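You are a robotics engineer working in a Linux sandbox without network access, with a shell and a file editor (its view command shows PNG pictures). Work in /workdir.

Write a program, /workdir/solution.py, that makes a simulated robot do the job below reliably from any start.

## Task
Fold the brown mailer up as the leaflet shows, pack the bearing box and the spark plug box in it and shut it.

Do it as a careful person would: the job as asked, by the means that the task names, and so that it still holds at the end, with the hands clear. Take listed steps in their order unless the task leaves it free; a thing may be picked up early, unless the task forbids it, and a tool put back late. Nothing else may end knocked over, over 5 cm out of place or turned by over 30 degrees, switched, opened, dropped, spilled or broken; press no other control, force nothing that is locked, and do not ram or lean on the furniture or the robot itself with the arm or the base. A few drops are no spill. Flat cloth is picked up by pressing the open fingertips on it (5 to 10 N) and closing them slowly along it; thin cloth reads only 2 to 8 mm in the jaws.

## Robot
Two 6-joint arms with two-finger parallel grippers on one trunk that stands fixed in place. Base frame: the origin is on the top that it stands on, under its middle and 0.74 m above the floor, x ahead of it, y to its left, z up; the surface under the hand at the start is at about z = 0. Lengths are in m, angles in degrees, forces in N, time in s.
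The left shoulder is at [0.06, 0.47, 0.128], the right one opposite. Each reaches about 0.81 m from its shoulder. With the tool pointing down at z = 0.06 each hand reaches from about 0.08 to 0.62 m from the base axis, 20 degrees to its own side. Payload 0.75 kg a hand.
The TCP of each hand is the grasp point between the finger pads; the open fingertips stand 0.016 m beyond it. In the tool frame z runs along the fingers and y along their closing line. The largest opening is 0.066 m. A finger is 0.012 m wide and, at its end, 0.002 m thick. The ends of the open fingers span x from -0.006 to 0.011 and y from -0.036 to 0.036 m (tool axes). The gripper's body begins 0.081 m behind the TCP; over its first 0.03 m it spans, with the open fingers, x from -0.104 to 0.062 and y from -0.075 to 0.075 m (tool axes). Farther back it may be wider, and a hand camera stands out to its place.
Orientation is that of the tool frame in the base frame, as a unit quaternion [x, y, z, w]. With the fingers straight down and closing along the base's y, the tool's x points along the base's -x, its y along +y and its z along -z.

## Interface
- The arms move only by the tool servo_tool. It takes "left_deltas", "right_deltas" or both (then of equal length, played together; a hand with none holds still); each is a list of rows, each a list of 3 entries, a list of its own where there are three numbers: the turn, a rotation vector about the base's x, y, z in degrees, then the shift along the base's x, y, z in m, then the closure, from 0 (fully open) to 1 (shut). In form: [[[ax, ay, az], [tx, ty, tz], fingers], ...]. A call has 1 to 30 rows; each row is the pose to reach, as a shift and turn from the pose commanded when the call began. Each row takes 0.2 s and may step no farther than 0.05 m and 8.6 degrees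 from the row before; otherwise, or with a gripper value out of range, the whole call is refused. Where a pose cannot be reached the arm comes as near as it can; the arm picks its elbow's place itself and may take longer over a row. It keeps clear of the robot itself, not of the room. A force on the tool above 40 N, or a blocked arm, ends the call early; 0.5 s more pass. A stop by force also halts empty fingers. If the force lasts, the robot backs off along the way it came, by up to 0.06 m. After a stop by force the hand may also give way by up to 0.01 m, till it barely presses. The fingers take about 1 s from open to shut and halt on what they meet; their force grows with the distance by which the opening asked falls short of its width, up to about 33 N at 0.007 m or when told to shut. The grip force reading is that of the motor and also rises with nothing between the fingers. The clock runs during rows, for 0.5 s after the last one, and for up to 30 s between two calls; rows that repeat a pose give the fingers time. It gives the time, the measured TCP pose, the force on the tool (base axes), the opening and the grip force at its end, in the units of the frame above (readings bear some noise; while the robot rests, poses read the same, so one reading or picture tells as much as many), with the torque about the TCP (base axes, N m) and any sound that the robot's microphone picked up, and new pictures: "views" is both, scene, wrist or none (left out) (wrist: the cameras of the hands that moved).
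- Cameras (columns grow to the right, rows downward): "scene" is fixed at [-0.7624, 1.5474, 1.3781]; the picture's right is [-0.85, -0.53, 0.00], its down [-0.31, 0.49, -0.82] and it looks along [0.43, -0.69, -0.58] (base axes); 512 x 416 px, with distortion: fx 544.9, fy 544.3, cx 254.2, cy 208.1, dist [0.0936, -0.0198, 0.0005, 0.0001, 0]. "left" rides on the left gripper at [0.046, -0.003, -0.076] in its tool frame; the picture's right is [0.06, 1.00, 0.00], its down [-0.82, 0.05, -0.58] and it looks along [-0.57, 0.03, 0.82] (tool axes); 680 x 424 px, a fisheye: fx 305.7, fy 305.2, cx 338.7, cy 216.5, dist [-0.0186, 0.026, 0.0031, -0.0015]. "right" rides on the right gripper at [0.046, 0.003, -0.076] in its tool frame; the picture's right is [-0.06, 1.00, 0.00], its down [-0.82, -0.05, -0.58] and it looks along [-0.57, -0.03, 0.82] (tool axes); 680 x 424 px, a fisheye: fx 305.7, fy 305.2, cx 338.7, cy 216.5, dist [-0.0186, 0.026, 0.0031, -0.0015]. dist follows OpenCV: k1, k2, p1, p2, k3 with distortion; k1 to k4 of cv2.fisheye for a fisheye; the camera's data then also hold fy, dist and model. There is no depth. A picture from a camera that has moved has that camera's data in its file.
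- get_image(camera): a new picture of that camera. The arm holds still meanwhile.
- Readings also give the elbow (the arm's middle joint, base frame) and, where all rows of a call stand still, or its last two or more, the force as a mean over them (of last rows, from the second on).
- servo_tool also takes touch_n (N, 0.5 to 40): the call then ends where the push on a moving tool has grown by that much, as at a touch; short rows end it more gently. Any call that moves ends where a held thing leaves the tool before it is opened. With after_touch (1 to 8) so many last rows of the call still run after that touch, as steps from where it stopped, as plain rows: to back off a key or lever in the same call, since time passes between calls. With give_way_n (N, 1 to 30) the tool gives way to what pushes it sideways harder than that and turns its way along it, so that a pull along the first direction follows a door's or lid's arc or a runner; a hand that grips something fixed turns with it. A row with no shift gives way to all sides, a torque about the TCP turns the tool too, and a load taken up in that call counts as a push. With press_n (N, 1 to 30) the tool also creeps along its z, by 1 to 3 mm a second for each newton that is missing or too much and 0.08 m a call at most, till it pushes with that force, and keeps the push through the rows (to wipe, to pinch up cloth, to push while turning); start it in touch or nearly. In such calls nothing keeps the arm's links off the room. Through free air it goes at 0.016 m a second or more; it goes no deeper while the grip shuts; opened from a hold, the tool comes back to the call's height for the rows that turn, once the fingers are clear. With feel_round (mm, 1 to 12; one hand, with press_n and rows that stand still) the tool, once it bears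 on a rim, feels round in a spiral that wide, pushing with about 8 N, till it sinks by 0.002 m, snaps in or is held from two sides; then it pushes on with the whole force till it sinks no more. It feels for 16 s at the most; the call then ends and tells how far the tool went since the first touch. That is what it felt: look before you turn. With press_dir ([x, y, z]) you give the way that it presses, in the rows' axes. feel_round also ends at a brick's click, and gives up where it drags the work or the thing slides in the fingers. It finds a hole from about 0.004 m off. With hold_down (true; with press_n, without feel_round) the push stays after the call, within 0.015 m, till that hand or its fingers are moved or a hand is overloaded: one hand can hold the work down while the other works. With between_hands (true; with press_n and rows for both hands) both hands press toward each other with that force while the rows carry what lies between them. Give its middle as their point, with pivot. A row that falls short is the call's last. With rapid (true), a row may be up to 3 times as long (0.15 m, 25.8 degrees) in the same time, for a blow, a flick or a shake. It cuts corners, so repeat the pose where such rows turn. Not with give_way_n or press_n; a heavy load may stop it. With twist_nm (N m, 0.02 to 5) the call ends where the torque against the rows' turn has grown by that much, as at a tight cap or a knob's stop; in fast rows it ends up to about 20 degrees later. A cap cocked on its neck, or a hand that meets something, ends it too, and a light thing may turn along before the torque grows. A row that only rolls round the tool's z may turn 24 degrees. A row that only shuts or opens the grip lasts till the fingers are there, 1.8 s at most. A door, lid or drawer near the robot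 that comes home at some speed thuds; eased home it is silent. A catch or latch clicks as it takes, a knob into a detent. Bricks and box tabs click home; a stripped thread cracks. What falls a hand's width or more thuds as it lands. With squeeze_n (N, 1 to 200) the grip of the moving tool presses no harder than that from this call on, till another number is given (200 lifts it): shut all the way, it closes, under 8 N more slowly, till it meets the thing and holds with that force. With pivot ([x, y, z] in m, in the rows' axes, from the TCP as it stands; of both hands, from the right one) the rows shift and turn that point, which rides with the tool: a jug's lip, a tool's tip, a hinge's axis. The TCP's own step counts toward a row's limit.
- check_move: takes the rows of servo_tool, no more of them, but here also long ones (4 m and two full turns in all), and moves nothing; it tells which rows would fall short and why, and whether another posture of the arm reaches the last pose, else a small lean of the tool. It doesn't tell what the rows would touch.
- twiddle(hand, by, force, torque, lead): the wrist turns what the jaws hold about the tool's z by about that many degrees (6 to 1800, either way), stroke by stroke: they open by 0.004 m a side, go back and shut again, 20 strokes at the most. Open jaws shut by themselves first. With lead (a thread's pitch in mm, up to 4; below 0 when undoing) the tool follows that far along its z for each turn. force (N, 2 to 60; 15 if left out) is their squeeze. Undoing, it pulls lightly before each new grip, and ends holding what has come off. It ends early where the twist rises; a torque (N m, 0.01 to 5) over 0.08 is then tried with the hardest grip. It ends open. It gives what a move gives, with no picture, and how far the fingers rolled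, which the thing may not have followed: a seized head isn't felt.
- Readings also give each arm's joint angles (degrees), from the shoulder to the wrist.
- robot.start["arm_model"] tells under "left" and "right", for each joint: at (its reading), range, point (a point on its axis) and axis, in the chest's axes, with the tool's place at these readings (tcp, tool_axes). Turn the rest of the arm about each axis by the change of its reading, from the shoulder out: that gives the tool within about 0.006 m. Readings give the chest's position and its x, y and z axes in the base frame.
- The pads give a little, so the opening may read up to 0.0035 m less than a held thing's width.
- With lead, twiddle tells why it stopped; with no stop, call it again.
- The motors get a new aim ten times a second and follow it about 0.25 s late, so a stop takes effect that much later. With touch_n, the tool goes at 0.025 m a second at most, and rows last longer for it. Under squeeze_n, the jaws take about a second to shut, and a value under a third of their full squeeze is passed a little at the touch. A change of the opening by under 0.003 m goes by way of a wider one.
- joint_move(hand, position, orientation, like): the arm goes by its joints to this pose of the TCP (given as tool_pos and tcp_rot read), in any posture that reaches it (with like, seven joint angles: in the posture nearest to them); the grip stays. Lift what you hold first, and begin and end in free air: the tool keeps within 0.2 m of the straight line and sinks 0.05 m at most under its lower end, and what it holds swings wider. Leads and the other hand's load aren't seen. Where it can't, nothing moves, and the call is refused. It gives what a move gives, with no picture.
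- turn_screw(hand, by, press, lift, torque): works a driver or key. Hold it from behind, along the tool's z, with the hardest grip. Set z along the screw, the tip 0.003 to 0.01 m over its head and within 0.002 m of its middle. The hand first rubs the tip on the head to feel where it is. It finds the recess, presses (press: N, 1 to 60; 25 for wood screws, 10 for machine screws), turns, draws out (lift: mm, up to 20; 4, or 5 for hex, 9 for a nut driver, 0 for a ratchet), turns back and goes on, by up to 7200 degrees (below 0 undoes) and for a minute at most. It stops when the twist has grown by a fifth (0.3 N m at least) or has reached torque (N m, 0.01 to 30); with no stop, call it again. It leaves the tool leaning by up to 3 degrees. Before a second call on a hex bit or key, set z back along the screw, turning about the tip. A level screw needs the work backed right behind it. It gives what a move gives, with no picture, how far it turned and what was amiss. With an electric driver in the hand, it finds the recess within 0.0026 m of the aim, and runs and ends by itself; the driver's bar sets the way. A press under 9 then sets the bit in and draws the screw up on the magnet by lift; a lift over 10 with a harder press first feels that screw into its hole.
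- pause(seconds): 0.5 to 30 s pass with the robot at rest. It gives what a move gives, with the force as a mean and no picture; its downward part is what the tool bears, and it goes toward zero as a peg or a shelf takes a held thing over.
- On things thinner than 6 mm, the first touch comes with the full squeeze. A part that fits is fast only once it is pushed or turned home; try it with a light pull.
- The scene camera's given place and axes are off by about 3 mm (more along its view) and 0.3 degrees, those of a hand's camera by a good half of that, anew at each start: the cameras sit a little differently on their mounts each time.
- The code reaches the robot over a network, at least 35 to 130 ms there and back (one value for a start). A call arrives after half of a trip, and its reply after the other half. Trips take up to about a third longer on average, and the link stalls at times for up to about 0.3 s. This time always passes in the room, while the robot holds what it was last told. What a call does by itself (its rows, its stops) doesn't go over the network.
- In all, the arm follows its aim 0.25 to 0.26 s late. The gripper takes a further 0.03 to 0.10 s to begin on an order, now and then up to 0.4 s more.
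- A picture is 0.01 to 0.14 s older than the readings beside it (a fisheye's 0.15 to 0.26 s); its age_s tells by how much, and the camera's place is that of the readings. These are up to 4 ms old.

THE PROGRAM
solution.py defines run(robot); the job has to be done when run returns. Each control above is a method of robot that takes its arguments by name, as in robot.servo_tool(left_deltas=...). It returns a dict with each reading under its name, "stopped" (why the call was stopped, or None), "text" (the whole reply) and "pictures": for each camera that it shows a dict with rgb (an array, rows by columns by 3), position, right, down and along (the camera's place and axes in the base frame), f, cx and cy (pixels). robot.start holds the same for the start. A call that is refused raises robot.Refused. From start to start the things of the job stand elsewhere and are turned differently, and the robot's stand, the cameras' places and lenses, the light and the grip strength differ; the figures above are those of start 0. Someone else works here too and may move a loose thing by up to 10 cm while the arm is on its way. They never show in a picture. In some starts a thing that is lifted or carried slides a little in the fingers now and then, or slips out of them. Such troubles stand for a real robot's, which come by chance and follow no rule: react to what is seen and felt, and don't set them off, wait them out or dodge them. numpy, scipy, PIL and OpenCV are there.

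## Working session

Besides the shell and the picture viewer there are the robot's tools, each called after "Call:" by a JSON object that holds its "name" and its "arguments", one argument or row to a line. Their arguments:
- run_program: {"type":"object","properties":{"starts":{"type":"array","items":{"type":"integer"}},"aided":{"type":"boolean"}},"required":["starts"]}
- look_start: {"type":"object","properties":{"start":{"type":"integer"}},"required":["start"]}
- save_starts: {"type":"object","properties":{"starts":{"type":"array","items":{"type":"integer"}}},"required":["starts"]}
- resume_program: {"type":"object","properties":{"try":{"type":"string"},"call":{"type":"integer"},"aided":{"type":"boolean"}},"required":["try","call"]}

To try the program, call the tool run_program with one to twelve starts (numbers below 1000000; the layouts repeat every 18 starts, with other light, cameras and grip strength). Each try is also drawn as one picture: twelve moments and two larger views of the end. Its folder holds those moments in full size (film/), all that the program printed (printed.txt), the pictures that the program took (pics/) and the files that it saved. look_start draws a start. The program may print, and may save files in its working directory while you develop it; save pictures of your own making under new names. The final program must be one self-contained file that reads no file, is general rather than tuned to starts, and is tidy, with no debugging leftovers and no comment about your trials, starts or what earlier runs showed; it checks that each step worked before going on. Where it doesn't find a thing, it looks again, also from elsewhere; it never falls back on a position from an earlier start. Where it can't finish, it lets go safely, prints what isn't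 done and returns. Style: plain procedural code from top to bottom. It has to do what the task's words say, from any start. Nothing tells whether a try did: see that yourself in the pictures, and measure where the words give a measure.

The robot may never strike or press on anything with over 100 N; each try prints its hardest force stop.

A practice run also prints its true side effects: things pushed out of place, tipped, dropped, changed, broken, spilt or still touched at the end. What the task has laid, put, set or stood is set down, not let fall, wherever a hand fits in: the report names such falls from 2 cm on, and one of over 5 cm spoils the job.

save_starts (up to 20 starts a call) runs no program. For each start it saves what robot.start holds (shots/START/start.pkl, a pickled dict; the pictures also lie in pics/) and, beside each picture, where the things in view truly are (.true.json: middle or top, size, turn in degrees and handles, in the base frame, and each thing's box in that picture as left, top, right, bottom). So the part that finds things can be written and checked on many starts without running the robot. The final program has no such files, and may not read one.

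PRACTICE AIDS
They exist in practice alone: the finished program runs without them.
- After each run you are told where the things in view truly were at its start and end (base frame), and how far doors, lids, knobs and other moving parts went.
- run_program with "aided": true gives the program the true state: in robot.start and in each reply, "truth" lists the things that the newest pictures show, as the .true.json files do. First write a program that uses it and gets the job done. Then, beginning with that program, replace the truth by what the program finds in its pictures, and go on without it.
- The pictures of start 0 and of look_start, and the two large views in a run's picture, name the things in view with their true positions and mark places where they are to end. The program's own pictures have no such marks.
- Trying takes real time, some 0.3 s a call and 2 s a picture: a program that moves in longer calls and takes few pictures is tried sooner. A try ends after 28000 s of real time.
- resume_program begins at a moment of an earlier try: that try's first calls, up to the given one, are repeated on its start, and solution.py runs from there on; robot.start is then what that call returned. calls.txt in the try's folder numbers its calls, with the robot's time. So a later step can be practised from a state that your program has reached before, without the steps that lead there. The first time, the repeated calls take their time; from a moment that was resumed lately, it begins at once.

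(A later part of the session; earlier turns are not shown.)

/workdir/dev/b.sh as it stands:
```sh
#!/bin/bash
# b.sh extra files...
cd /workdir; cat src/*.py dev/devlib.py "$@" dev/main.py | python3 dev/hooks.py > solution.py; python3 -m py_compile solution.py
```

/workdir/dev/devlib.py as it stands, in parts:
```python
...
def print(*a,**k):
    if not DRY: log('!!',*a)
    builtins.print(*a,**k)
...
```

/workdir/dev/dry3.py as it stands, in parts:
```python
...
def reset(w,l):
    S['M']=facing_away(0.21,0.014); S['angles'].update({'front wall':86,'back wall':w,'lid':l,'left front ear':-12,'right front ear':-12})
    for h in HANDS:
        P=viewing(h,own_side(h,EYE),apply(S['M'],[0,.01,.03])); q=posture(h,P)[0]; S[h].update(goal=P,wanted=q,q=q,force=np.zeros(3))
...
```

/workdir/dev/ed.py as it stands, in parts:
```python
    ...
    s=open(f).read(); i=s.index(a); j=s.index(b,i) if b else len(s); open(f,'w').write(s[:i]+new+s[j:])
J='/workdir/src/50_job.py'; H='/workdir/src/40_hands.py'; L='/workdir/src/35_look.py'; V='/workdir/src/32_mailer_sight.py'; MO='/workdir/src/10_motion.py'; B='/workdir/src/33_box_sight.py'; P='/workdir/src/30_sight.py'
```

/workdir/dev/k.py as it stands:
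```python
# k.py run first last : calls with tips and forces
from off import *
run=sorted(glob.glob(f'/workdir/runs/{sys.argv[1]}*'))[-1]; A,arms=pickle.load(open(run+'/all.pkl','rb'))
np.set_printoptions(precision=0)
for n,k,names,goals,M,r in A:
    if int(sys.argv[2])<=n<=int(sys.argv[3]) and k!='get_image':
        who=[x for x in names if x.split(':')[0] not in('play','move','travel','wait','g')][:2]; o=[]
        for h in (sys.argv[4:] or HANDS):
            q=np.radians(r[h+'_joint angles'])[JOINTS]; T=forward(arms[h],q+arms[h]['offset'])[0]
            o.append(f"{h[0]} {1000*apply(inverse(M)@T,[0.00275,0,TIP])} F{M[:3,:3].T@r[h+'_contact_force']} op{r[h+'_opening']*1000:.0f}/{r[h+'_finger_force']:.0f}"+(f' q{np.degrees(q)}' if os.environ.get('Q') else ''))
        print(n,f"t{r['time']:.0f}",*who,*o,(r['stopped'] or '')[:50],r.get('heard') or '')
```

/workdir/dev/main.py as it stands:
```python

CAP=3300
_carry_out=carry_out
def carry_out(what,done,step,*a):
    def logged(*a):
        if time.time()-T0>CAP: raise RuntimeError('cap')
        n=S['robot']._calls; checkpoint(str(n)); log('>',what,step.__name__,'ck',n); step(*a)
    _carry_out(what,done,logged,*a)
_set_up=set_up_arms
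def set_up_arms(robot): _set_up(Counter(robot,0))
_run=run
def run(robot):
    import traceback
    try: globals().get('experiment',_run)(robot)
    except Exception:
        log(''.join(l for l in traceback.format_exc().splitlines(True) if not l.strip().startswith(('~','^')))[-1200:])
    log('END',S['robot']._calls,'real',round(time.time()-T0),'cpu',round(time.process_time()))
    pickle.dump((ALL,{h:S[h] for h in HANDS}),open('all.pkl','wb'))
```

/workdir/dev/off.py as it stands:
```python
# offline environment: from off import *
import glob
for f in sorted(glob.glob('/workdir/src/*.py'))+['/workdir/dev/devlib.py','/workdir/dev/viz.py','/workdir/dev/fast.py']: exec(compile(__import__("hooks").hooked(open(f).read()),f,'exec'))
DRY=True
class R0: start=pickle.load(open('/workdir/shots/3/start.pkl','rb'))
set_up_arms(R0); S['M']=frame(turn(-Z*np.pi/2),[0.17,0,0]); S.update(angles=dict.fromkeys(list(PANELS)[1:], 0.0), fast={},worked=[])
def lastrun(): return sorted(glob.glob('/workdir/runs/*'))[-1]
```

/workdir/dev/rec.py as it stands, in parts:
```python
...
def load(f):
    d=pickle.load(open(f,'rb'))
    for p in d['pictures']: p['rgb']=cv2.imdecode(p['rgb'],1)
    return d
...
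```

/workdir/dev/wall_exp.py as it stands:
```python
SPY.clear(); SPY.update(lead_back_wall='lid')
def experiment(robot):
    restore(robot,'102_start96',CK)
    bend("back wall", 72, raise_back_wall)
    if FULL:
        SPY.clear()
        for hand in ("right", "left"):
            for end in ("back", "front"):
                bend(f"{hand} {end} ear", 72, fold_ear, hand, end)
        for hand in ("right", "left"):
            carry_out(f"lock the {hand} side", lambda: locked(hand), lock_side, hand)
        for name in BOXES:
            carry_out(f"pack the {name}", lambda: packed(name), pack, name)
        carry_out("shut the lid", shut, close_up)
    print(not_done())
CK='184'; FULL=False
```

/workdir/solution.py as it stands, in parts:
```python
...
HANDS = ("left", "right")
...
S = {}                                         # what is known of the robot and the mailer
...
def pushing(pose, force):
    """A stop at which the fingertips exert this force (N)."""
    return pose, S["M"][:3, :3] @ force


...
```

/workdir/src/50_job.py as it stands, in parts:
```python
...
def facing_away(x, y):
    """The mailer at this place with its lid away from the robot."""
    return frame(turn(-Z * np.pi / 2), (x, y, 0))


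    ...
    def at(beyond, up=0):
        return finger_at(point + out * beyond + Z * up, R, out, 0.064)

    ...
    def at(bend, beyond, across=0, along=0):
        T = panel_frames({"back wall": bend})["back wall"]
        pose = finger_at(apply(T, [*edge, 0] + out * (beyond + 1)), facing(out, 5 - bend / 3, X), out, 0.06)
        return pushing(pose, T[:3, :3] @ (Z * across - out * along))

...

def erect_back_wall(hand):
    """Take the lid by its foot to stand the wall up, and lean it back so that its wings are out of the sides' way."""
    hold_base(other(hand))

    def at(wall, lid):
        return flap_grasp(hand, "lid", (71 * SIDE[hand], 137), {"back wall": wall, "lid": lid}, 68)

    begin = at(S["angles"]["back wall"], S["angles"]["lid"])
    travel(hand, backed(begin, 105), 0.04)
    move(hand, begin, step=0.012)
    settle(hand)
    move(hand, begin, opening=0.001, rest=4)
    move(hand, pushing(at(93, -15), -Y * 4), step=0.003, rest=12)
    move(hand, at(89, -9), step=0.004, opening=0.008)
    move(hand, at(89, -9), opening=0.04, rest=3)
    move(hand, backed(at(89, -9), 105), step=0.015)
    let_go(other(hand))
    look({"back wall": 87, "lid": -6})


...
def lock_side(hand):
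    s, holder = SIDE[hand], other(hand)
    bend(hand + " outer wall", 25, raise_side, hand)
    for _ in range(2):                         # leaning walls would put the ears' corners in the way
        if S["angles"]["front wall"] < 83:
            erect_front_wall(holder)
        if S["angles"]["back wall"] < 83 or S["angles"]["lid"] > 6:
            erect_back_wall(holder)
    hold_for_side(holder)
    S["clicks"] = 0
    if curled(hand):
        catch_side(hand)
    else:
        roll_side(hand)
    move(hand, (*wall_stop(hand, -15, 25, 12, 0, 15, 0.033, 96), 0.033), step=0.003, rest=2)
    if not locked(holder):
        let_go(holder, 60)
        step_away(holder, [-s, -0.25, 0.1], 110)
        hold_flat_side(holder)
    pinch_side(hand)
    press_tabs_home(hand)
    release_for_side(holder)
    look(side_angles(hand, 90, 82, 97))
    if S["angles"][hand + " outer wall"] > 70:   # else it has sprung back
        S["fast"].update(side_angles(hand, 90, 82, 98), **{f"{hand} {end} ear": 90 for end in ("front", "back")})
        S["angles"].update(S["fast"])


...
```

Call:
{"name": "resume_program", "arguments": {
  "try": "102_start96",
  "call": 184,
  "aided": true
}}

```text
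start 96: the program ran to its end; ended at 562 s after 30 calls; force stops 0; side effects: none; picture: runs/107_start96/film.png
truly, at the start (base frame, m): brown mailer middle [0.172, -0.004, 0.002], turned 59.0 degrees; bearing box middle [0.088, 0.333, 0.009], turned -26.0 degrees; brown mailer inside top [0.168, -0.002, 0.003], turned 59.0 degrees; spark plug box middle [0.18, -0.264, 0.011], turned 101.0 degrees; brown mailer front wall middle [0.247, -0.048, 0.002], turned to 0.0 degrees (shut 90.0, open 0.0); brown mailer left front ear middle [0.188, -0.147, 0.002], turned to -0.0 degrees (shut 90.0, open 0.0); brown mailer right front ear middle [0.305, 0.051, 0.002], turned to -0.0 degrees (shut 90.0, open 0.0); brown mailer right inner wall middle [0.27, 0.163, 0.002], turned to 0.0 degrees (shut 90.0, open 0.0); brown mailer right wall top middle [0.253, 0.134, 0.002], turned to 0.0 degrees (shut 90.0, open 0.0); brown mailer right outer wall middle [0.235, 0.104, 0.002], turned to -0.0 degrees (shut 90.0, open 0.0); brown mailer left outer wall middle [0.108, -0.111, 0.002], turned to -0.0 degrees (shut 90.0, open 0.0); brown mailer right back ear middle [0.156, 0.139, 0.002], turned to 0.0 degrees (shut 90.0, open 0.0); brown mailer left wall top middle [0.09, -0.141, 0.002], turned to 0.0 degrees (shut 90.0, open 0.0); brown mailer left inner wall middle [0.073, -0.171, 0.002], turned to 0.0 degrees (shut 90.0, open 0.0); brown mailer back wall middle [0.096, 0.041, 0.002], turned to -0.0 degrees (shut 90.0, open 0.0); brown mailer right lid wing middle [0.075, 0.176, 0.002], turned to 0.0 degrees (shut 90.0, open 0.0)
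truly, at the end (base frame, m): brown mailer middle [0.225, -0.019, 0.002], turned -89.0 degrees; bearing box middle [0.088, 0.333, 0.009], turned -26.0 degrees; brown mailer inside top [0.229, -0.019, 0.003], turned -89.0 degrees; spark plug box middle [0.246, -0.345, 0.011], turned 0.0 degrees; brown mailer right lid wing middle [0.287, -0.123, 0.119], turned to -1.2 degrees (shut 90.0, open 0.0); brown mailer left lid wing middle [0.285, 0.087, 0.119], turned to -1.2 degrees (shut 90.0, open 0.0); brown mailer right front ear middle [0.155, -0.134, 0.028], turned to -9.8 degrees (shut 90.0, open 0.0); brown mailer left front ear middle [0.153, 0.095, 0.028], turned to -9.8 degrees (shut 90.0, open 0.0); brown mailer tuck flap middle [0.282, -0.018, 0.201], turned to -8.4 degrees (shut 90.0, open 0.0); brown mailer left inner wall middle [0.223, 0.175, 0.002], turned to 0.3 degrees (shut 90.0, open 0.0); brown mailer right wall top middle [0.226, -0.179, 0.002], turned to 1.1 degrees (shut 90.0, open 0.0); brown mailer left wall top middle [0.223, 0.141, 0.002], turned to -0.3 degrees (shut 90.0, open 0.0); brown mailer right inner wall middle [0.227, -0.213, 0.002], turned to 0.1 degrees (shut 90.0, open 0.0); brown mailer right outer wall middle [0.226, -0.144, 0.002], turned to -0.0 degrees (shut 90.0, open 0.0); brown mailer right back ear middle [0.287, -0.133, 0.031], turned to -1.2 degrees (shut 90.0, open 0.0); brown mailer lid middle [0.286, -0.018, 0.119], turned to 14.3 degrees (shut 90.0, open 0.0)
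truly, parts that move: brown mailer front wall turns from 90 (shut) to 0 (open) degrees: 0 at the start, 0 to 69.9 on the way, 69.9 at the end; brown mailer left front ear turns from 90 (shut) to 0 (open) degrees: -0 at the start, -9.8 to -0 on the way, -9.8 at the end; brown mailer right front ear turns from 90 (shut) to 0 (open) degrees: -0 at the start, -9.8 to -0 on the way, -9.8 at the end; brown mailer right inner wall turns from 90 (shut) to 0 (open) degrees: 0 at the start, 0 to 0.3 on the way, 0.1 at the end; brown mailer right wall top turns from 90 (shut) to 0 (open) degrees: 0 at the start, -0.2 to 1.7 on the way, 1.1 at the end; brown mailer right outer wall turns from 90 (shut) to 0 (open) degrees: -0 at the start, -0.4 to -0 on the way, -0 at the end; brown mailer left outer wall turns from 90 (shut) to 0 (open) degrees: -0 at the start, -0 to 0.1 on the way, 0 at the end; brown mailer right back ear turns from 90 (shut) to 0 (open) degrees: 0 at the start, -8 to 0.1 on the way, -1.2 at the end
['folding the mailer up', 'packing the bearing box', 'packing the spark plug box', 'shutting the lid']
```

```bash
cd /workdir; cat runs/107_start96/log.txt
```

```text
> fold the back wall raise_back_wall ck 184
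  slide_blank n=193 t=502 (231,-21,-90) e(0,4,-0.3) [2% 346/357] fw=70 bw=30? lid=83? tf=-8 lfe=-9 rfe=-10
      .lead_ba l200 [84 -8 -1 -1 70 30] tip -70 86 92 F 7 3 2 op 2/33 M -2 -4 2 t0
      .lead_ba l203 [-3 -8 -1 -1 70 87] tip -70 -42 88 F -11 -4 12 op 3/32 M -2 -7 2 t0
      .lead_ba l206 [9 -8 -1 -1 70 82] tip -71 63 129 F 2 1 2 op 2/33 M -2 -6 2 t0
      .lead_ba l208 [14 -8 -1 -1 70 81] tip -71 63 129 F 0 0 1 op 40/0 M -2 -6 2 t0
  lead_back_wall n=214 t=562 (229,-18,-90) e(-1,4,-0.6) [2% 352/361] bw=81? lid=15
!! ['folding the mailer up', 'packing the bearing box', 'packing the spark plug box', 'shutting the lid']
END 214 real 124 cpu 3
```

```bash
cd /workdir; sed -i "s/FULL=False/FULL=True/" dev/wall_exp.py; sed -i "s/^SPY.clear(); SPY.update.*/SPY.clear()/" dev/wall_exp.py; dev/b.sh dev/aided.py dev/spy.py dev/wall_exp.py
```

```text
(no output)
```

Call:
{"name": "resume_program", "arguments": {
  "try": "102_start96",
  "call": 184,
  "aided": true
}}

```text
start 96: the program ran to its end; ended at 1526 s after 388 calls; force stops 3, the hardest at 40 N; side effects: none; picture: runs/108_start96/film.png
truly, at the start (base frame, m): brown mailer middle [0.172, -0.004, 0.002], turned 59.0 degrees; bearing box middle [0.088, 0.333, 0.009], turned -26.0 degrees; brown mailer inside top [0.168, -0.002, 0.003], turned 59.0 degrees; spark plug box middle [0.18, -0.264, 0.011], turned 101.0 degrees; brown mailer front wall middle [0.247, -0.048, 0.002], turned to 0.0 degrees (shut 90.0, open 0.0); brown mailer left front ear middle [0.188, -0.147, 0.002], turned to -0.0 degrees (shut 90.0, open 0.0); brown mailer right front ear middle [0.305, 0.051, 0.002], turned to -0.0 degrees (shut 90.0, open 0.0); brown mailer right inner wall middle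 [0.27, 0.163, 0.002], turned to 0.0 degrees (shut 90.0, open 0.0); brown mailer right wall top middle [0.253, 0.134, 0.002], turned to 0.0 degrees (shut 90.0, open 0.0); brown mailer right outer wall middle [0.235, 0.104, 0.002], turned to -0.0 degrees (shut 90.0, open 0.0); brown mailer left outer wall middle [0.108, -0.111, 0.002], turned to -0.0 degrees (shut 90.0, open 0.0); brown mailer right back ear middle [0.156, 0.139, 0.002], turned to 0.0 degrees (shut 90.0, open 0.0); brown mailer left wall top middle [0.09, -0.141, 0.002], turned to 0.0 degrees (shut 90.0, open 0.0); brown mailer left inner wall middle [0.073, -0.171, 0.002], turned to 0.0 degrees (shut 90.0, open 0.0); brown mailer back wall middle [0.096, 0.041, 0.002], turned to -0.0 degrees (shut 90.0, open 0.0); brown mailer right lid wing middle [0.075, 0.176, 0.002], turned to 0.0 degrees (shut 90.0, open 0.0)
truly, at the end (base frame, m): brown mailer middle [0.257, 0.079, 0.01], turned -96.0 degrees; bearing box middle [0.088, 0.333, 0.009], turned -26.0 degrees; brown mailer inside top [0.261, 0.078, 0.011], turned -96.0 degrees; spark plug box middle [0.246, -0.345, 0.011], turned 0.0 degrees; brown mailer left inner wall middle [0.275, 0.128, 0.096], turned to 4.8 degrees (shut 90.0, open 0.0); brown mailer left front ear middle [0.194, 0.189, 0.05], turned to 59.7 degrees (shut 90.0, open 0.0); brown mailer left wall top middle [0.274, 0.153, 0.073], turned to 29.9 degrees (shut 90.0, open 0.0); brown mailer front wall middle [0.173, 0.088, 0.03], turned to 15.5 degrees (shut 90.0, open 0.0); brown mailer right inner wall middle [0.246, -0.079, 0.057], turned to 61.3 degrees (shut 90.0, open 0.0); brown mailer left outer wall middle [0.271, 0.164, 0.04], turned to 103.7 degrees (shut 90.0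, open 0.0); brown mailer right front ear middle [0.173, -0.008, 0.052], turned to 75.6 degrees (shut 90.0, open 0.0); brown mailer right wall top middle [0.241, -0.078, 0.024], turned to 21.2 degrees (shut 90.0, open 0.0); brown mailer right outer wall middle [0.244, -0.045, 0.016], turned to 11.8 degrees (shut 90.0, open 0.0); brown mailer left back ear middle [0.353, 0.163, 0.026], turned to 79.6 degrees (shut 90.0, open 0.0); brown mailer right back ear middle [0.332, -0.022, 0.027], turned to 86.3 degrees (shut 90.0, open 0.0); brown mailer back wall middle [0.344, 0.069, 0.002], turned to 8.3 degrees (shut 90.0, open 0.0)
truly, parts that move: brown mailer front wall turns from 90 (shut) to 0 (open) degrees: 0 at the start, 0 to 91.2 on the way, 15.5 at the end; brown mailer left front ear turns from 90 (shut) to 0 (open) degrees: -0 at the start, -9.9 to 155.5 on the way, 59.7 at the end; brown mailer right front ear turns from 90 (shut) to 0 (open) degrees: -0 at the start, -9.8 to 152.3 on the way, 75.6 at the end; brown mailer right inner wall turns from 90 (shut) to 0 (open) degrees: 0 at the start, 0 to 112.3 on the way, 61.3 at the end; brown mailer right wall top turns from 90 (shut) to 0 (open) degrees: 0 at the start, -0.3 to 89.9 on the way, 21.2 at the end; brown mailer right outer wall turns from 90 (shut) to 0 (open) degrees: -0 at the start, -0.6 to 90.9 on the way, 11.8 at the end; brown mailer left outer wall turns from 90 (shut) to 0 (open) degrees: -0 at the start, -0.1 to 142.6 on the way, 103.7 at the end; brown mailer right back ear turns from 90 (shut) to 0 (open) degrees: 0 at the start, -7.5 to 149.5 on the way, 86.3 at the end
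lock the left side: stopped in row 16 (left hand): the force on the tool passed its limit at 40 N (the readings are from after the stop); the commanded pose is now the measured one
lock the left side: stopped in row 16 (left hand): the force on the tool passed its limit at 40 N (the readings are from after the stop); the commanded pose is now the measured one
lock the left side: stopped in row 3 (left hand): the force on the tool passed its limit at 40 N (the readings are from after the stop); the commanded pose is now the measured one
```

```bash
cd /workdir; cut -c1-170 runs/108_start96/log.txt
```

```text
> fold the back wall raise_back_wall ck 184
  slide_blank n=193 t=502 (231,-21,-90) e(0,4,-0.3) [2% 351/360] fw=70 bw=30? lid=83? tf=-8 lfe=-9 rfe=-10
  lead_back_wall n=210 t=560 (230,-19,-90) e(0,5,-0.7) [2% 358/367] bw=82? lid=14
> fold the right back ear fold_ear ck 210
  slide_blank n=219 t=582 (250,-1,-90) e(0,5,0.2) [2% 342/352] 
  fold_ear n=236 t=638 (250,-1,-90) e(-0,5,0.2) [2% 347/352] bw=73? rbe=86
> fold the right front ear fold_ear ck 236
  fold_ear n=252 t=695 (249,-0,-90) e(0,4,0.2) [2% 343/348] fw=77? rfe=88
> fold the left back ear fold_ear ck 252
  fold_ear n=269 t=752 (249,-1,-90) e(-0,4,0.2) [2% 351/358] lbe=87
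> fold the left front ear fold_ear ck 269
  fold_ear n=285 t=808 (249,-1,-90) e(0,5,0.2) [2% 354/358] lfe=88
> lock the right side lock_side ck 285
> fold the right outer wall raise_side ck 285
  raise_side n=311 t=869 (251,-2,-89) e(-1,5,-0.3) [2% 342/349] fw=87? row=47 rwt=12/1 riw=-8/1
  erect_back_wall n=326 t=910 (250,-2,-89) e(0,4,-0.1) [2% 345/352] bw=83? lid=10? rwt=16/1 riw=-13/1
  erect_back_wall n=345 t=956 (250,-2,-89) e(-1,5,0.2) [2% 347/357] rwt=16/1 riw=-12/1
    369  stopped in row 6 (right hand): the held thing left the tool; the commanded pose is now the measured one
    373  stopped in row 4 (right hand): the held thing left the tool; the commanded pose is now the measured one
    380 click, click 
  lock_side n=388 t=1056 (249,-2,-89) e(0,4,-0.6) [2% 346/353] rfe=82/90 rbe=81? row=89 rwt=61/79 riw=99
> lock the left side lock_side ck 388
> fold the left outer wall raise_side ck 388
  raise_side n=411 t=1112 (249,-1,-89) e(-0,5,0.1) [2% 338/345] fw=91? low=48 rbe=90?
  erect_back_wall n=426 t=1154 (248,-1,-89) e(0,5,-0.3) [2% 342/352] bw=90?
  erect_back_wall n=443 t=1198 (248,-1,-90) e(-0,5,-0.7) [2% 344/352] 
    449  stopped in row 16 (left hand): the force on the tool passed its limit at 40 N (the readings are from after the
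!! lock the left side: stopped in row 16 (left hand): the force on the tool passed its limit at 40 N (the readings are from after the stop); the commanded pose is now the
  carry_out n=459 t=1238 (250,4,-90) e(-1,4,-0.0) [2% 342/350] lwt=-8/3 liw=15/4 rwt=82/74 riw=98/105
> lock the left side lock_side ck 459
  erect_back_wall n=475 t=1281 (250,4,-91) e(-0,5,0.4) [2% 346/351] lwt=-7/3 liw=14/4 rwt=82/74 riw=98/105
  erect_back_wall n=492 t=1325 (249,4,-91) e(-1,5,-0.1) [2% 339/348] lwt=-7/3 liw=14/4 rwt=82/74 riw=98/105
    498  stopped in row 16 (left hand): the force on the tool passed its limit at 40 N (the readings are from after the
!! lock the left side: stopped in row 16 (left hand): the force on the tool passed its limit at 40 N (the readings are from after the stop); the commanded pose is now the
  carry_out n=508 t=1366 (245,9,-94) e(0,4,-0.8) [2% 267/287] fw=87? bw=84? row=90/52 rwt=82/50 riw=98/65
> lock the left side lock_side ck 508
  erect_back_wall n=524 t=1409 (244,9,-94) e(1,4,0.0) [2% 269/288] row=90/51 rwt=82/50 riw=98/65
  erect_back_wall n=539 t=1451 (244,9,-94) e(0,4,-0.2) [1% 299/311] row=90/51 rwt=82/50 riw=98/65
    556  stopped in row 3 (left hand): the force on the tool passed its limit at 40 N (the readings are from after the 
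!! lock the left side: stopped in row 3 (left hand): the force on the tool passed its limit at 40 N (the readings are from after the stop); the commanded pose is now the 
  BAD carry_out n=566 t=1512 (244,9,-94) e(71,-5,1.8) TILT8 [30% 45/77] fw=87/16 bw=83/8 lfe=88/60 lbe=86/80 low=46/104 lwt=5/30 rfe=90/76 rbe=90/86 row=90/12 rwt=82/21 r
  BAD RECOVER n=566 t=1512 (244,9,-94) e(71,-5,1.8) TILT8 [26% 38/82] fw=87/16 bw=83/8 lfe=88/60 low=46/104 lwt=5/30 rfe=90/76 row=90/12 rwt=82/21 riw=98/61
  BAD carry_out n=569 t=1519 (244,9,-94) e(71,-5,1.8) TILT8 [20% 22/49] fw=87/16 bw=83/8 lfe=88/60 low=46/104 lwt=5/30 rfe=90/76 row=90/12 rwt=82/21 riw=98/61
  BAD RECOVER n=569 t=1519 (244,9,-94) e(71,-5,1.8) TILT8 [24% 49/98] fw=87/16 bw=83/8 lfe=88/60 low=46/104 lwt=5/30 rfe=90/76 row=90/12 rwt=82/21 riw=98/61
  BAD carry_out n=572 t=1526 (244,9,-94) e(71,-5,1.8) TILT8 [25% 54/104] fw=87/16 bw=83/8 lfe=88/60 low=46/104 lwt=5/30 rfe=90/76 row=90/12 rwt=82/21 riw=98/61
  BAD RECOVER n=572 t=1526 (244,9,-94) e(71,-5,1.8) TILT8 [24% 44/102] fw=87/16 bw=83/8 lfe=88/60 low=46/104 lwt=5/30 rfe=90/76 row=90/12 rwt=82/21 riw=98/61
  BAD RECOVER n=572 t=1526 (244,9,-94) e(71,-5,1.8) TILT8 [10% 57/111] fw=87/16 bw=83/8 lfe=88/60 low=46/104 lwt=5/30 rfe=90/76 row=90/12 rwt=82/21 riw=98/61
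 fr=sys._getframe(1); name=fr.f_code.co_name; I=lambda v:' '.join('%d'%round(x) for x in v)
  File "solution.py", line 262, in move
    play({hand: fill(hand, stops, step, opening)}, **options)
  File "solution.py", line 237, in play
    raise Failed(trouble)
<run_path>.Failed: stopped in row 3 (left hand): the force on the tool passed its limit at 40 N (the readings are from after the stop); the commanded pose is now the meas

During handling of the above exception, another exception occurred:

Traceback (most recent call last):
  File "solution.py", line 1968, in run
    try: globals().get('experiment',_run)(robot)
  File "solution.py", line 1949, in experiment
    carry_out(f"lock the {hand} side", lambda: locked(hand), lock_side, hand)
  File "solution.py", line 1962, in carry_out
    _carry_out(what,done,logged,*a)
  File "solution.py", line 1803, in carry_out
    look_again()
  File "solution.py", line 900, in look_again
    look({flap: S["angles"][flap] for flap in S["worked"]})
  File "solution.py", line 895, in look
    raise Failed("the mailer is not seen in any shape that it should have")
<run_path>.Failed: the mailer is not seen in any shape that it should have

END 572 real 1229 cpu 45
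```

```bash
cd /workdir/dev; Q=1 python3 k.py 108_start96 443 451 | cut -c1-230; Q=1 python3 k.py 108_start96 496 499 | cut -c1-230; echo; Q=1 python3 k.py 108_start96 350 358 | cut -c1-230; python3 - <<'E'
import pickle,glob
for f in sorted(glob.glob('/workdir/runs/108_start96/ck_*.pkl')):
    try:
        d=pickle.load(open(f,'rb')); a=d['angles'] if isinstance(d,dict) else d[0]['angles']; print(f[-10:],{k:round(a[k]) for k in ('back wall','lid','left lid wing','right lid wing','tuck flap')})
    except Exception as e: print(f,e)
E
```

```text
444 t1204 hold_wall:1058 hold_for_side:1406 l [-174.  -69.  184.] F[ 2.  1. -1.] op66/0 q[ 69. -14. 111.  -0.  74.   0.] r [ 89. -24. 120.] F[ 4. -1. -1.] op40/0 q[ 75.   9.  98. -16.  70. -98.]  
445 t1206 hold_wall:1059 hold_for_side:1406 l [-174.  -69.  185.] F[ 2.  0. -0.] op66/0 q[ 69. -14. 111.  -0.  74.   0.] r [ 90. -26.  44.] F[ 4. -2. -1.] op40/0 q[ 75.  15. 106. -18.  57. -94.]  
446 t1208 hold_wall:1061 hold_for_side:1406 l [-174.  -69.  185.] F[ 3.  1. -1.] op66/0 q[ 69. -14. 111.  -0.  74.   0.] r [ 90. -25.  44.] F[-1.  0.  0.] op8/34 q[ 75.  15. 106. -18.  57. -94.]  
447 t1210 hold_wall:1062 hold_for_side:1406 l [-174.  -68.  185.] F[ 3.  0. -1.] op66/0 q[ 69. -14. 111.  -0.  74.   0.] r [ 90. -25.  44.] F[ 0. -0. 12.] op8/33 q[ 75.  15. 106. -18.  57. -94.]  
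448 t1215 roll_side:1462 lock_side:1527 l [-221.  -16.  120.] F[3. 1. 0.] op40/0 q[  56.   -8.  116.    1.   73. -124.] r [ 90. -25.  44.] F[ 1. -0. 13.] op8/33 q[ 75.  15. 106. -18.  57. -94.]  
449 t1219 roll_side:1463 lock_side:1527 l [-167.   -7.   81.] F[ 1.  0. -0.] op38/0 q[  62.   -2.  118.   -4.   56. -116.] r [ 99. -22.  43.] F[ 4. -3.  2.] op8/34 q[ 75.  14. 106. -19.  59. -94.] stopped in row 16 (left hand): th
450 t1220 take_up_again:214 l [-168.   -7.   81.] F[-4.  0.  2.] op35/0 q[  62.   -2.  118.   -4.   57. -116.] r [ 97. -22.  44.] F[14. -0. 11.] op8/34 q[ 75.  14. 106. -19.  58. -93.]  
451 t1222 withdraw:1083 carry_out:1802 l [-168.   -6.   87.] F[4. 5. 3.] op34/0 q[  62.   -2.  117.   -4.   58. -117.] r [ 95. -23.  44.] F[13.  0.  8.] op8/33 q[ 75.  14. 106. -19.  58. -93.]  
496 t1337 hold_wall:1062 hold_for_side:1406 l [-166.  -74.  186.] F[-0.  1. -0.] op66/0 q[ 69. -14. 111.  -0.  74.   1.] r [ 90. -25.  45.] F[-7.  2. 14.] op8/33 q[ 76.  16. 104. -18.  58. -92.]  
497 t1342 roll_side:1462 lock_side:1527 l [-223.  -16.  119.] F[-2. -1. -3.] op40/0 q[  54.   -8.  117.    1.   73. -128.] r [ 89. -25.  45.] F[-6.  2. 14.] op8/33 q[ 76.  16. 104. -18.  58. -92.]  
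498 t1346 roll_side:1463 lock_side:1527 l [-166.   -6.   84.] F[1. 2. 0.] op38/0 q[  60.   -2.  119.   -4.   56. -119.] r [ 98. -22.  45.] F[1. 1. 2.] op8/33 q[ 75.  15. 105. -19.  60. -92.] stopped in row 16 (left hand): the forc
499 t1348 take_up_again:214 l [-169.   -6.   83.] F[-5.  0.  1.] op34/0 q[  60.   -2.  119.   -4.   57. -119.] r [ 97. -22.  45.] F[18. -3.  9.] op8/33 q[ 75.  15. 105. -19.  59. -92.]  

350 t969 hold_down:1038 hold_base:1042 l [-28.   1.   4.] F[-4. -2. 17.] op0/23 q[ 72.  21. 107. -21.  32. -96.] r [171. -77. 192.] F[-2. -1. -1.] op66/0 q[ 69. -15. 111.  -1.  74.   4.]  
351 t975 roll_side:1462 lock_side:1527 l [-28.   1.   5.] F[-0. -0. 22.] op0/23 q[ 72.  21. 107. -21.  33. -96.] r [221. -16. 120.] F[-4.  2.  3.] op40/0 q[  54.   -8.  117.    0.   72. -125.]  
352 t979 roll_side:1463 lock_side:1527 l [-28.   1.   5.] F[ 0.  0. 24.] op0/23 q[ 72.  21. 107. -21.  33. -96.] r [123. -15.  82.] F[-2.  2.  1.] op40/0 q[  65.    0.  117.   -5.   48. -111.]  
353 t982 roll_side:1465 lock_side:1527 l [-28.   1.   5.] F[ 1. -1. 23.] op0/23 q[ 72.  21. 107. -21.  33. -96.] r [104. -16.  77.] F[ 3. -0.  3.] op39/0 q[  67.    2.  117.   -7.   44. -106.]  
354 t983 roll_side:1465 lock_side:1527 l [-28.   1.   5.] F[ 1.  0. 23.] op0/23 q[ 72.  21. 107. -21.  33. -96.] r [ 98. -16.  71.] F[1. 1. 2.] op40/0 q[  68.    4.  116.   -7.   43. -106.]  
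355 t985 roll_side:1465 lock_side:1527 l [-28.   1.   5.] F[-0. -1. 24.] op0/23 q[ 72.  21. 107. -21.  33. -96.] r [ 95. -17.  63.] F[3. 0. 4.] op40/2 q[  68.    5.  116.   -7.   42. -105.]  
356 t987 roll_side:1465 lock_side:1527 l [-28.   1.   5.] F[ 1. -1. 22.] op0/23 q[ 72.  21. 107. -21.  33. -96.] r [ 97. -17.  49.] F[-0. -1.  2.] op41/2 q[  68.    7.  116.   -8.   42. -104.]  
357 t988 roll_side:1465 lock_side:1527 l [-28.   1.   5.] F[ 2.  0. 23.] op0/22 q[ 72.  21. 107. -21.  33. -96.] r [100. -18.  39.] F[-4.  0.  2.] op41/4 q[  68.    7.  118.   -8.   40. -105.]  
358 t992 roll_side:1466 lock_side:1527 l [-28.   1.   5.] F[ 1. -0. 22.] op0/22 q[ 72.  21. 107. -21.  33. -96.] r [101. -18.  39.] F[-5. -0.  2.] op41/4 q[  68.    7.  118.   -8.   40. -105.]  
ck_184.pkl {'back wall': 32, 'lid': 82, 'left lid wing': 1, 'right lid wing': 1, 'tuck flap': -4}
ck_210.pkl {'back wall': 82, 'lid': 14, 'left lid wing': -1, 'right lid wing': -1, 'tuck flap': -8}
ck_236.pkl {'back wall': 73, 'lid': 15, 'left lid wing': -2, 'right lid wing': -1, 'tuck flap': -7}
ck_252.pkl {'back wall': 73, 'lid': 15, 'left lid wing': -2, 'right lid wing': -2, 'tuck flap': -7}
ck_269.pkl {'back wall': 74, 'lid': 15, 'left lid wing': -2, 'right lid wing': -2, 'tuck flap': -7}
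ck_285.pkl {'back wall': 74, 'lid': 15, 'left lid wing': -2, 'right lid wing': -2, 'tuck flap': -7}
ck_388.pkl {'back wall': 84, 'lid': 8, 'left lid wing': -2, 'right lid wing': -2, 'tuck flap': -8}
ck_459.pkl {'back wall': 90, 'lid': 9, 'left lid wing': -1, 'right lid wing': -1, 'tuck flap': -8}
ck_508.pkl {'back wall': 84, 'lid': 11, 'left lid wing': -1, 'right lid wing': -2, 'tuck flap': -9}
```

View /workdir/runs/108_start96/film.png

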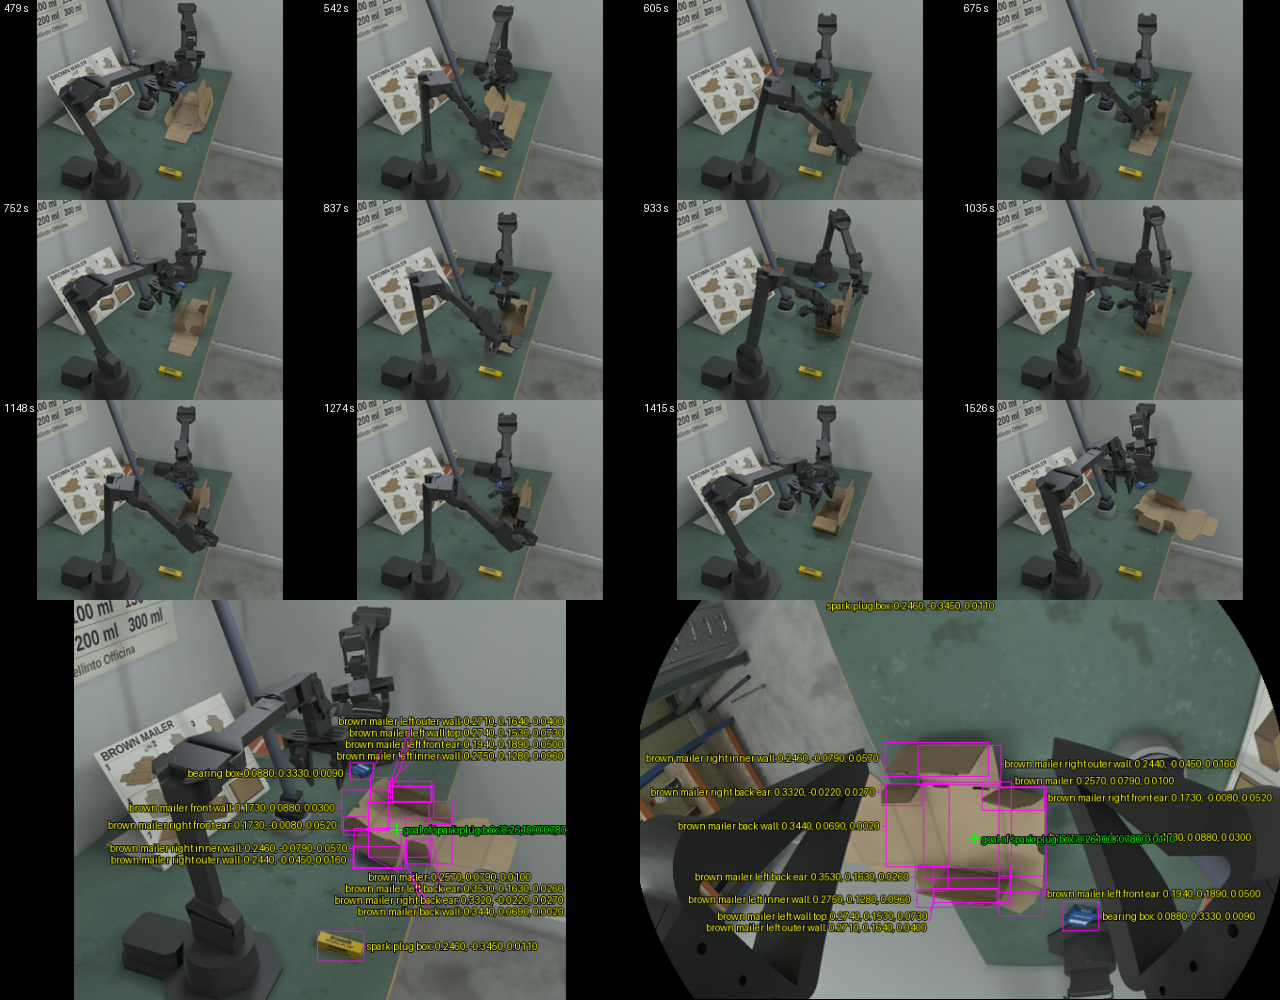

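```bash
cd /workdir; python3 - <<'E'
p='src/50_job.py'; s=open(p).read()
def rep(a,b):
    global s
    assert s.count(a)==1,a
    s=s.replace(a,b)
rep('def erect_back_wall(hand):','def erect_back_wall(hand, lean):')
rep('pushing(at(93, -15), -Y * 4)','pushing(at(93, -lean), -Y * 4)')
rep('''    for _ in range(2):                         # leaning walls would put the ears' corners in the way
''','''    for again in (False, True):                # leaning walls would put the ears' corners in the way
''')
rep('''            erect_back_wall(holder)
''','''            erect_back_wall(holder, 34 if again and S["angles"]["lid"] > 4 else 15)
''')
open(p,'w').write(s)
E
cd dev; cat > t79.py <<'E'
import sys,os
sys.argv=['x']
os.environ['ALL']='1'
exec(open('dry3.py').read().split('for st in')[0])
for h in HANDS:
  for x,y in ((0.25,0),(0.262,0.015),(0.262,-0.015)):
    print('---',h,x,y)
    try:
        reset(84,10); S['M']=facing_away(x,y); erect_back_wall(h,34)
    except (SystemExit,Failed) as e: print('X',e)
E
python3 t79.py 2>&1 | cut -c1-150 | grep -v "look\|let_go\|hold_"| head -60; cd ..; cat src/*.py > solution.py; python3 -m py_compile solution.py; diff solution.py old/solution_101.py; grep -n "open(\|pickle\|truth\|imwrite" solution.py
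```

```text
--- left 0.25 0
l erect_back_wall 298 erect_back_wall  [  23    1  137   92   58 -138]
l erect_back_wall 299 erect_back_wall  [  39   15  128  110   48 -146]
l erect_back_wall 301 erect_back_wall  [  39   15  128  110   48 -146]
l erect_back_wall 302 erect_back_wall  [  34   22  119   95   62 -106]
l erect_back_wall 303 erect_back_wall  [  37   17  124  102   53 -128]
l erect_back_wall 304 erect_back_wall  [  37   17  124  102   53 -128]
l erect_back_wall 305 erect_back_wall  [  21    5  132   86   63 -122]
r erect_back_wall 306 erect_back_wall  [ 72  20 108 -21  31 -98]
--- left 0.262 0.015
l erect_back_wall 298 erect_back_wall  [  19    2  136   89   60 -138]
l erect_back_wall 299 erect_back_wall  [  36   15  128  106   50 -145]
l erect_back_wall 301 erect_back_wall  [  36   15  128  106   50 -145]
l erect_back_wall 302 erect_back_wall  [  31   22  119   92   63 -105]
l erect_back_wall 303 erect_back_wall  [  34   17  124   99   55 -127]
l erect_back_wall 304 erect_back_wall  [  34   17  124   99   55 -127]
l erect_back_wall 305 erect_back_wall  [  17    6  131   84   66 -122]
r erect_back_wall 306 erect_back_wall  [  71   23  103  -19   32 -100]
--- left 0.262 -0.015
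l erect_back_wall 298 erect_back_wall  [  25    3  134   93   56 -137]
l erect_back_wall 299 erect_back_wall  [  40   17  123  109   47 -144]
l erect_back_wall 301 erect_back_wall  [  40   17  123  109   47 -144]
l erect_back_wall 302 erect_back_wall  [  35   24  115   95   61 -103]
l erect_back_wall 303 erect_back_wall  [  38   19  120  101   52 -126]
l erect_back_wall 304 erect_back_wall  [  38   19  120  101   52 -126]
l erect_back_wall 305 erect_back_wall  [  22    7  128   87   62 -121]
r erect_back_wall 306 erect_back_wall  [  69   18  110  -20   29 -101]
--- right 0.25 0
r erect_back_wall 298 erect_back_wall  [  23    1  137   92   58 -138]
r erect_back_wall 299 erect_back_wall  [  39   15  128  110   48 -146]
r erect_back_wall 301 erect_back_wall  [  39   15  128  110   48 -146]
r erect_back_wall 302 erect_back_wall  [  34   22  119   95   62 -106]
r erect_back_wall 303 erect_back_wall  [  37   17  124  102   53 -128]
r erect_back_wall 304 erect_back_wall  [  37   17  124  102   53 -128]
r erect_back_wall 305 erect_back_wall  [  21    5  132   86   63 -122]
l erect_back_wall 306 erect_back_wall  [ 71  20 108 -21  31 -98]
--- right 0.262 0.015
r erect_back_wall 298 erect_back_wall  [  25    3  134   93   56 -137]
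r erect_back_wall 299 erect_back_wall  [  40   17  123  109   47 -144]
r erect_back_wall 301 erect_back_wall  [  40   17  123  109   47 -144]
r erect_back_wall 302 erect_back_wall  [  35   24  115   95   61 -103]
r erect_back_wall 303 erect_back_wall  [  38   19  120  101   52 -126]
r erect_back_wall 304 erect_back_wall  [  38   19  120  101   52 -126]
r erect_back_wall 305 erect_back_wall  [  23    7  128   87   62 -121]
l erect_back_wall 306 erect_back_wall  [  69   18  110  -20   29 -101]
--- right 0.262 -0.015
r erect_back_wall 298 erect_back_wall  [  19    2  136   89   60 -138]
r erect_back_wall 299 erect_back_wall  [  36   15  128  106   50 -145]
r erect_back_wall 301 erect_back_wall  [  36   15  128  106   50 -145]
r erect_back_wall 302 erect_back_wall  [  31   22  119   93   63 -105]
r erect_back_wall 303 erect_back_wall  [  34   17  124   99   55 -127]
r erect_back_wall 304 erect_back_wall  [  34   17  124   99   55 -127]
r erect_back_wall 305 erect_back_wall  [  17    6  131   84   66 -122]
l erect_back_wall 306 erect_back_wall  [  71   23  103  -19   32 -100]
603,604c603
<     lid = guess[ANGLES][FLAPS.index("lid")]
<     total = 1000 * min(gap_of(guess) + 2, 3 * (lid + 21), 0)   # the lid neither sinks into the mailer nor hangs far back
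---
>     total = 1000 * min(gap_of(guess) + 2, 0)   # the lid cannot sink into the mailer
724,727d722
< def way_to(guess, angles):
<     return bending_way(guess, {flap: angle - guess[ANGLES][FLAPS.index(flap)] for flap, angle in angles.items()})
< 
< 
765c760
<     hoped = way_to(guess, expected)
---
>     hoped = bending_way(guess, {flap: angle - S["angles"][flap] for flap, angle in expected.items()})
769,771d763
<     if {"back wall", "lid"} <= expected.keys() and not S["fast"]:     # the lid may have bent instead of the wall
<         bent = [way_to(guess, {"back wall": 28, "lid": lid}) for lid in (70, 85, 100, 115)]
<         guess = best_of(pictures, guess, [0, *bent], True)
778c770
<     hoped = way_to(guess, expected)
---
>     hoped = bending_way(guess, {flap: angle - S["angles"][flap] for flap, angle in expected.items()})
1277,1278c1269
< def push_back_wall():
<     """Drag the lid up by a corner, slide down behind it and press the wall far over, so that it stays upright."""
---
> def raise_back_wall():
1308,1339d1298
< def lead_back_wall():
<     """Take a lid that stands up between the fingers and lead the wall far over by it."""
<     place(0.23, -0.025)
<     hold_flat_side("right")
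<     seen = S["angles"]["back wall"], S["angles"]["lid"]
< 
<     def at(wall, total, force=0):
<         T = flap_frame("back wall", {"back wall": wall})
<         return pushing(flap_grasp("left", "lid", (-71, 183), {"back wall": wall, "lid": total - wall}, 30), T[:3, 2] * force)
< 
<     begin, end = at(seen[0], sum(seen))[0], at(84, 90)[0]
<     travel("left", backed(begin, 105), 0.04)
<     move("left", begin, step=0.012)
<     settle("left")
<     move("left", begin, opening=0.001, rest=4)
<     move("left", *[at(*angles, 5) for angles in np.linspace((seen[0], sum(seen)), (150, 128), 8)[1:]], step=0.004)
<     wait(12)
<     move("left", at(128, 117, 2), at(106, 104), end, step=0.006)
<     move("left", end, opening=0.04, rest=4)
<     move("left", backed(end, 105), step=0.015)
<     let_go("right")
<     look({"back wall": 84, "lid": 8})
< 
< 
< def raise_back_wall():
<     """Pushing on the lid again is no use where its own crease has given way."""
<     if S["angles"]["back wall"] + S["angles"]["lid"] < 62:
<         push_back_wall()
<     else:
<         lead_back_wall()
< 
< 
1376c1335
< def erect_back_wall(hand, lean):
---
> def erect_back_wall(hand):
1388c1347
<     move(hand, pushing(at(93, -lean), -Y * 4), step=0.003, rest=12)
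---
>     move(hand, pushing(at(93, -15), -Y * 4), step=0.003, rest=12)
1515c1474
<     for again in (False, True):                # leaning walls would put the ears' corners in the way
---
>     for _ in range(2):                         # leaning walls would put the ears' corners in the way
1519c1478
<             erect_back_wall(holder, 34 if again and S["angles"]["lid"] > 4 else 15)
---
>             erect_back_wall(holder)
```

```bash
cd /workdir; cp solution.py old/solution_109.py; mkdir -p old/s109; cp src/*.py old/s109/
```

```text
(no output)
```

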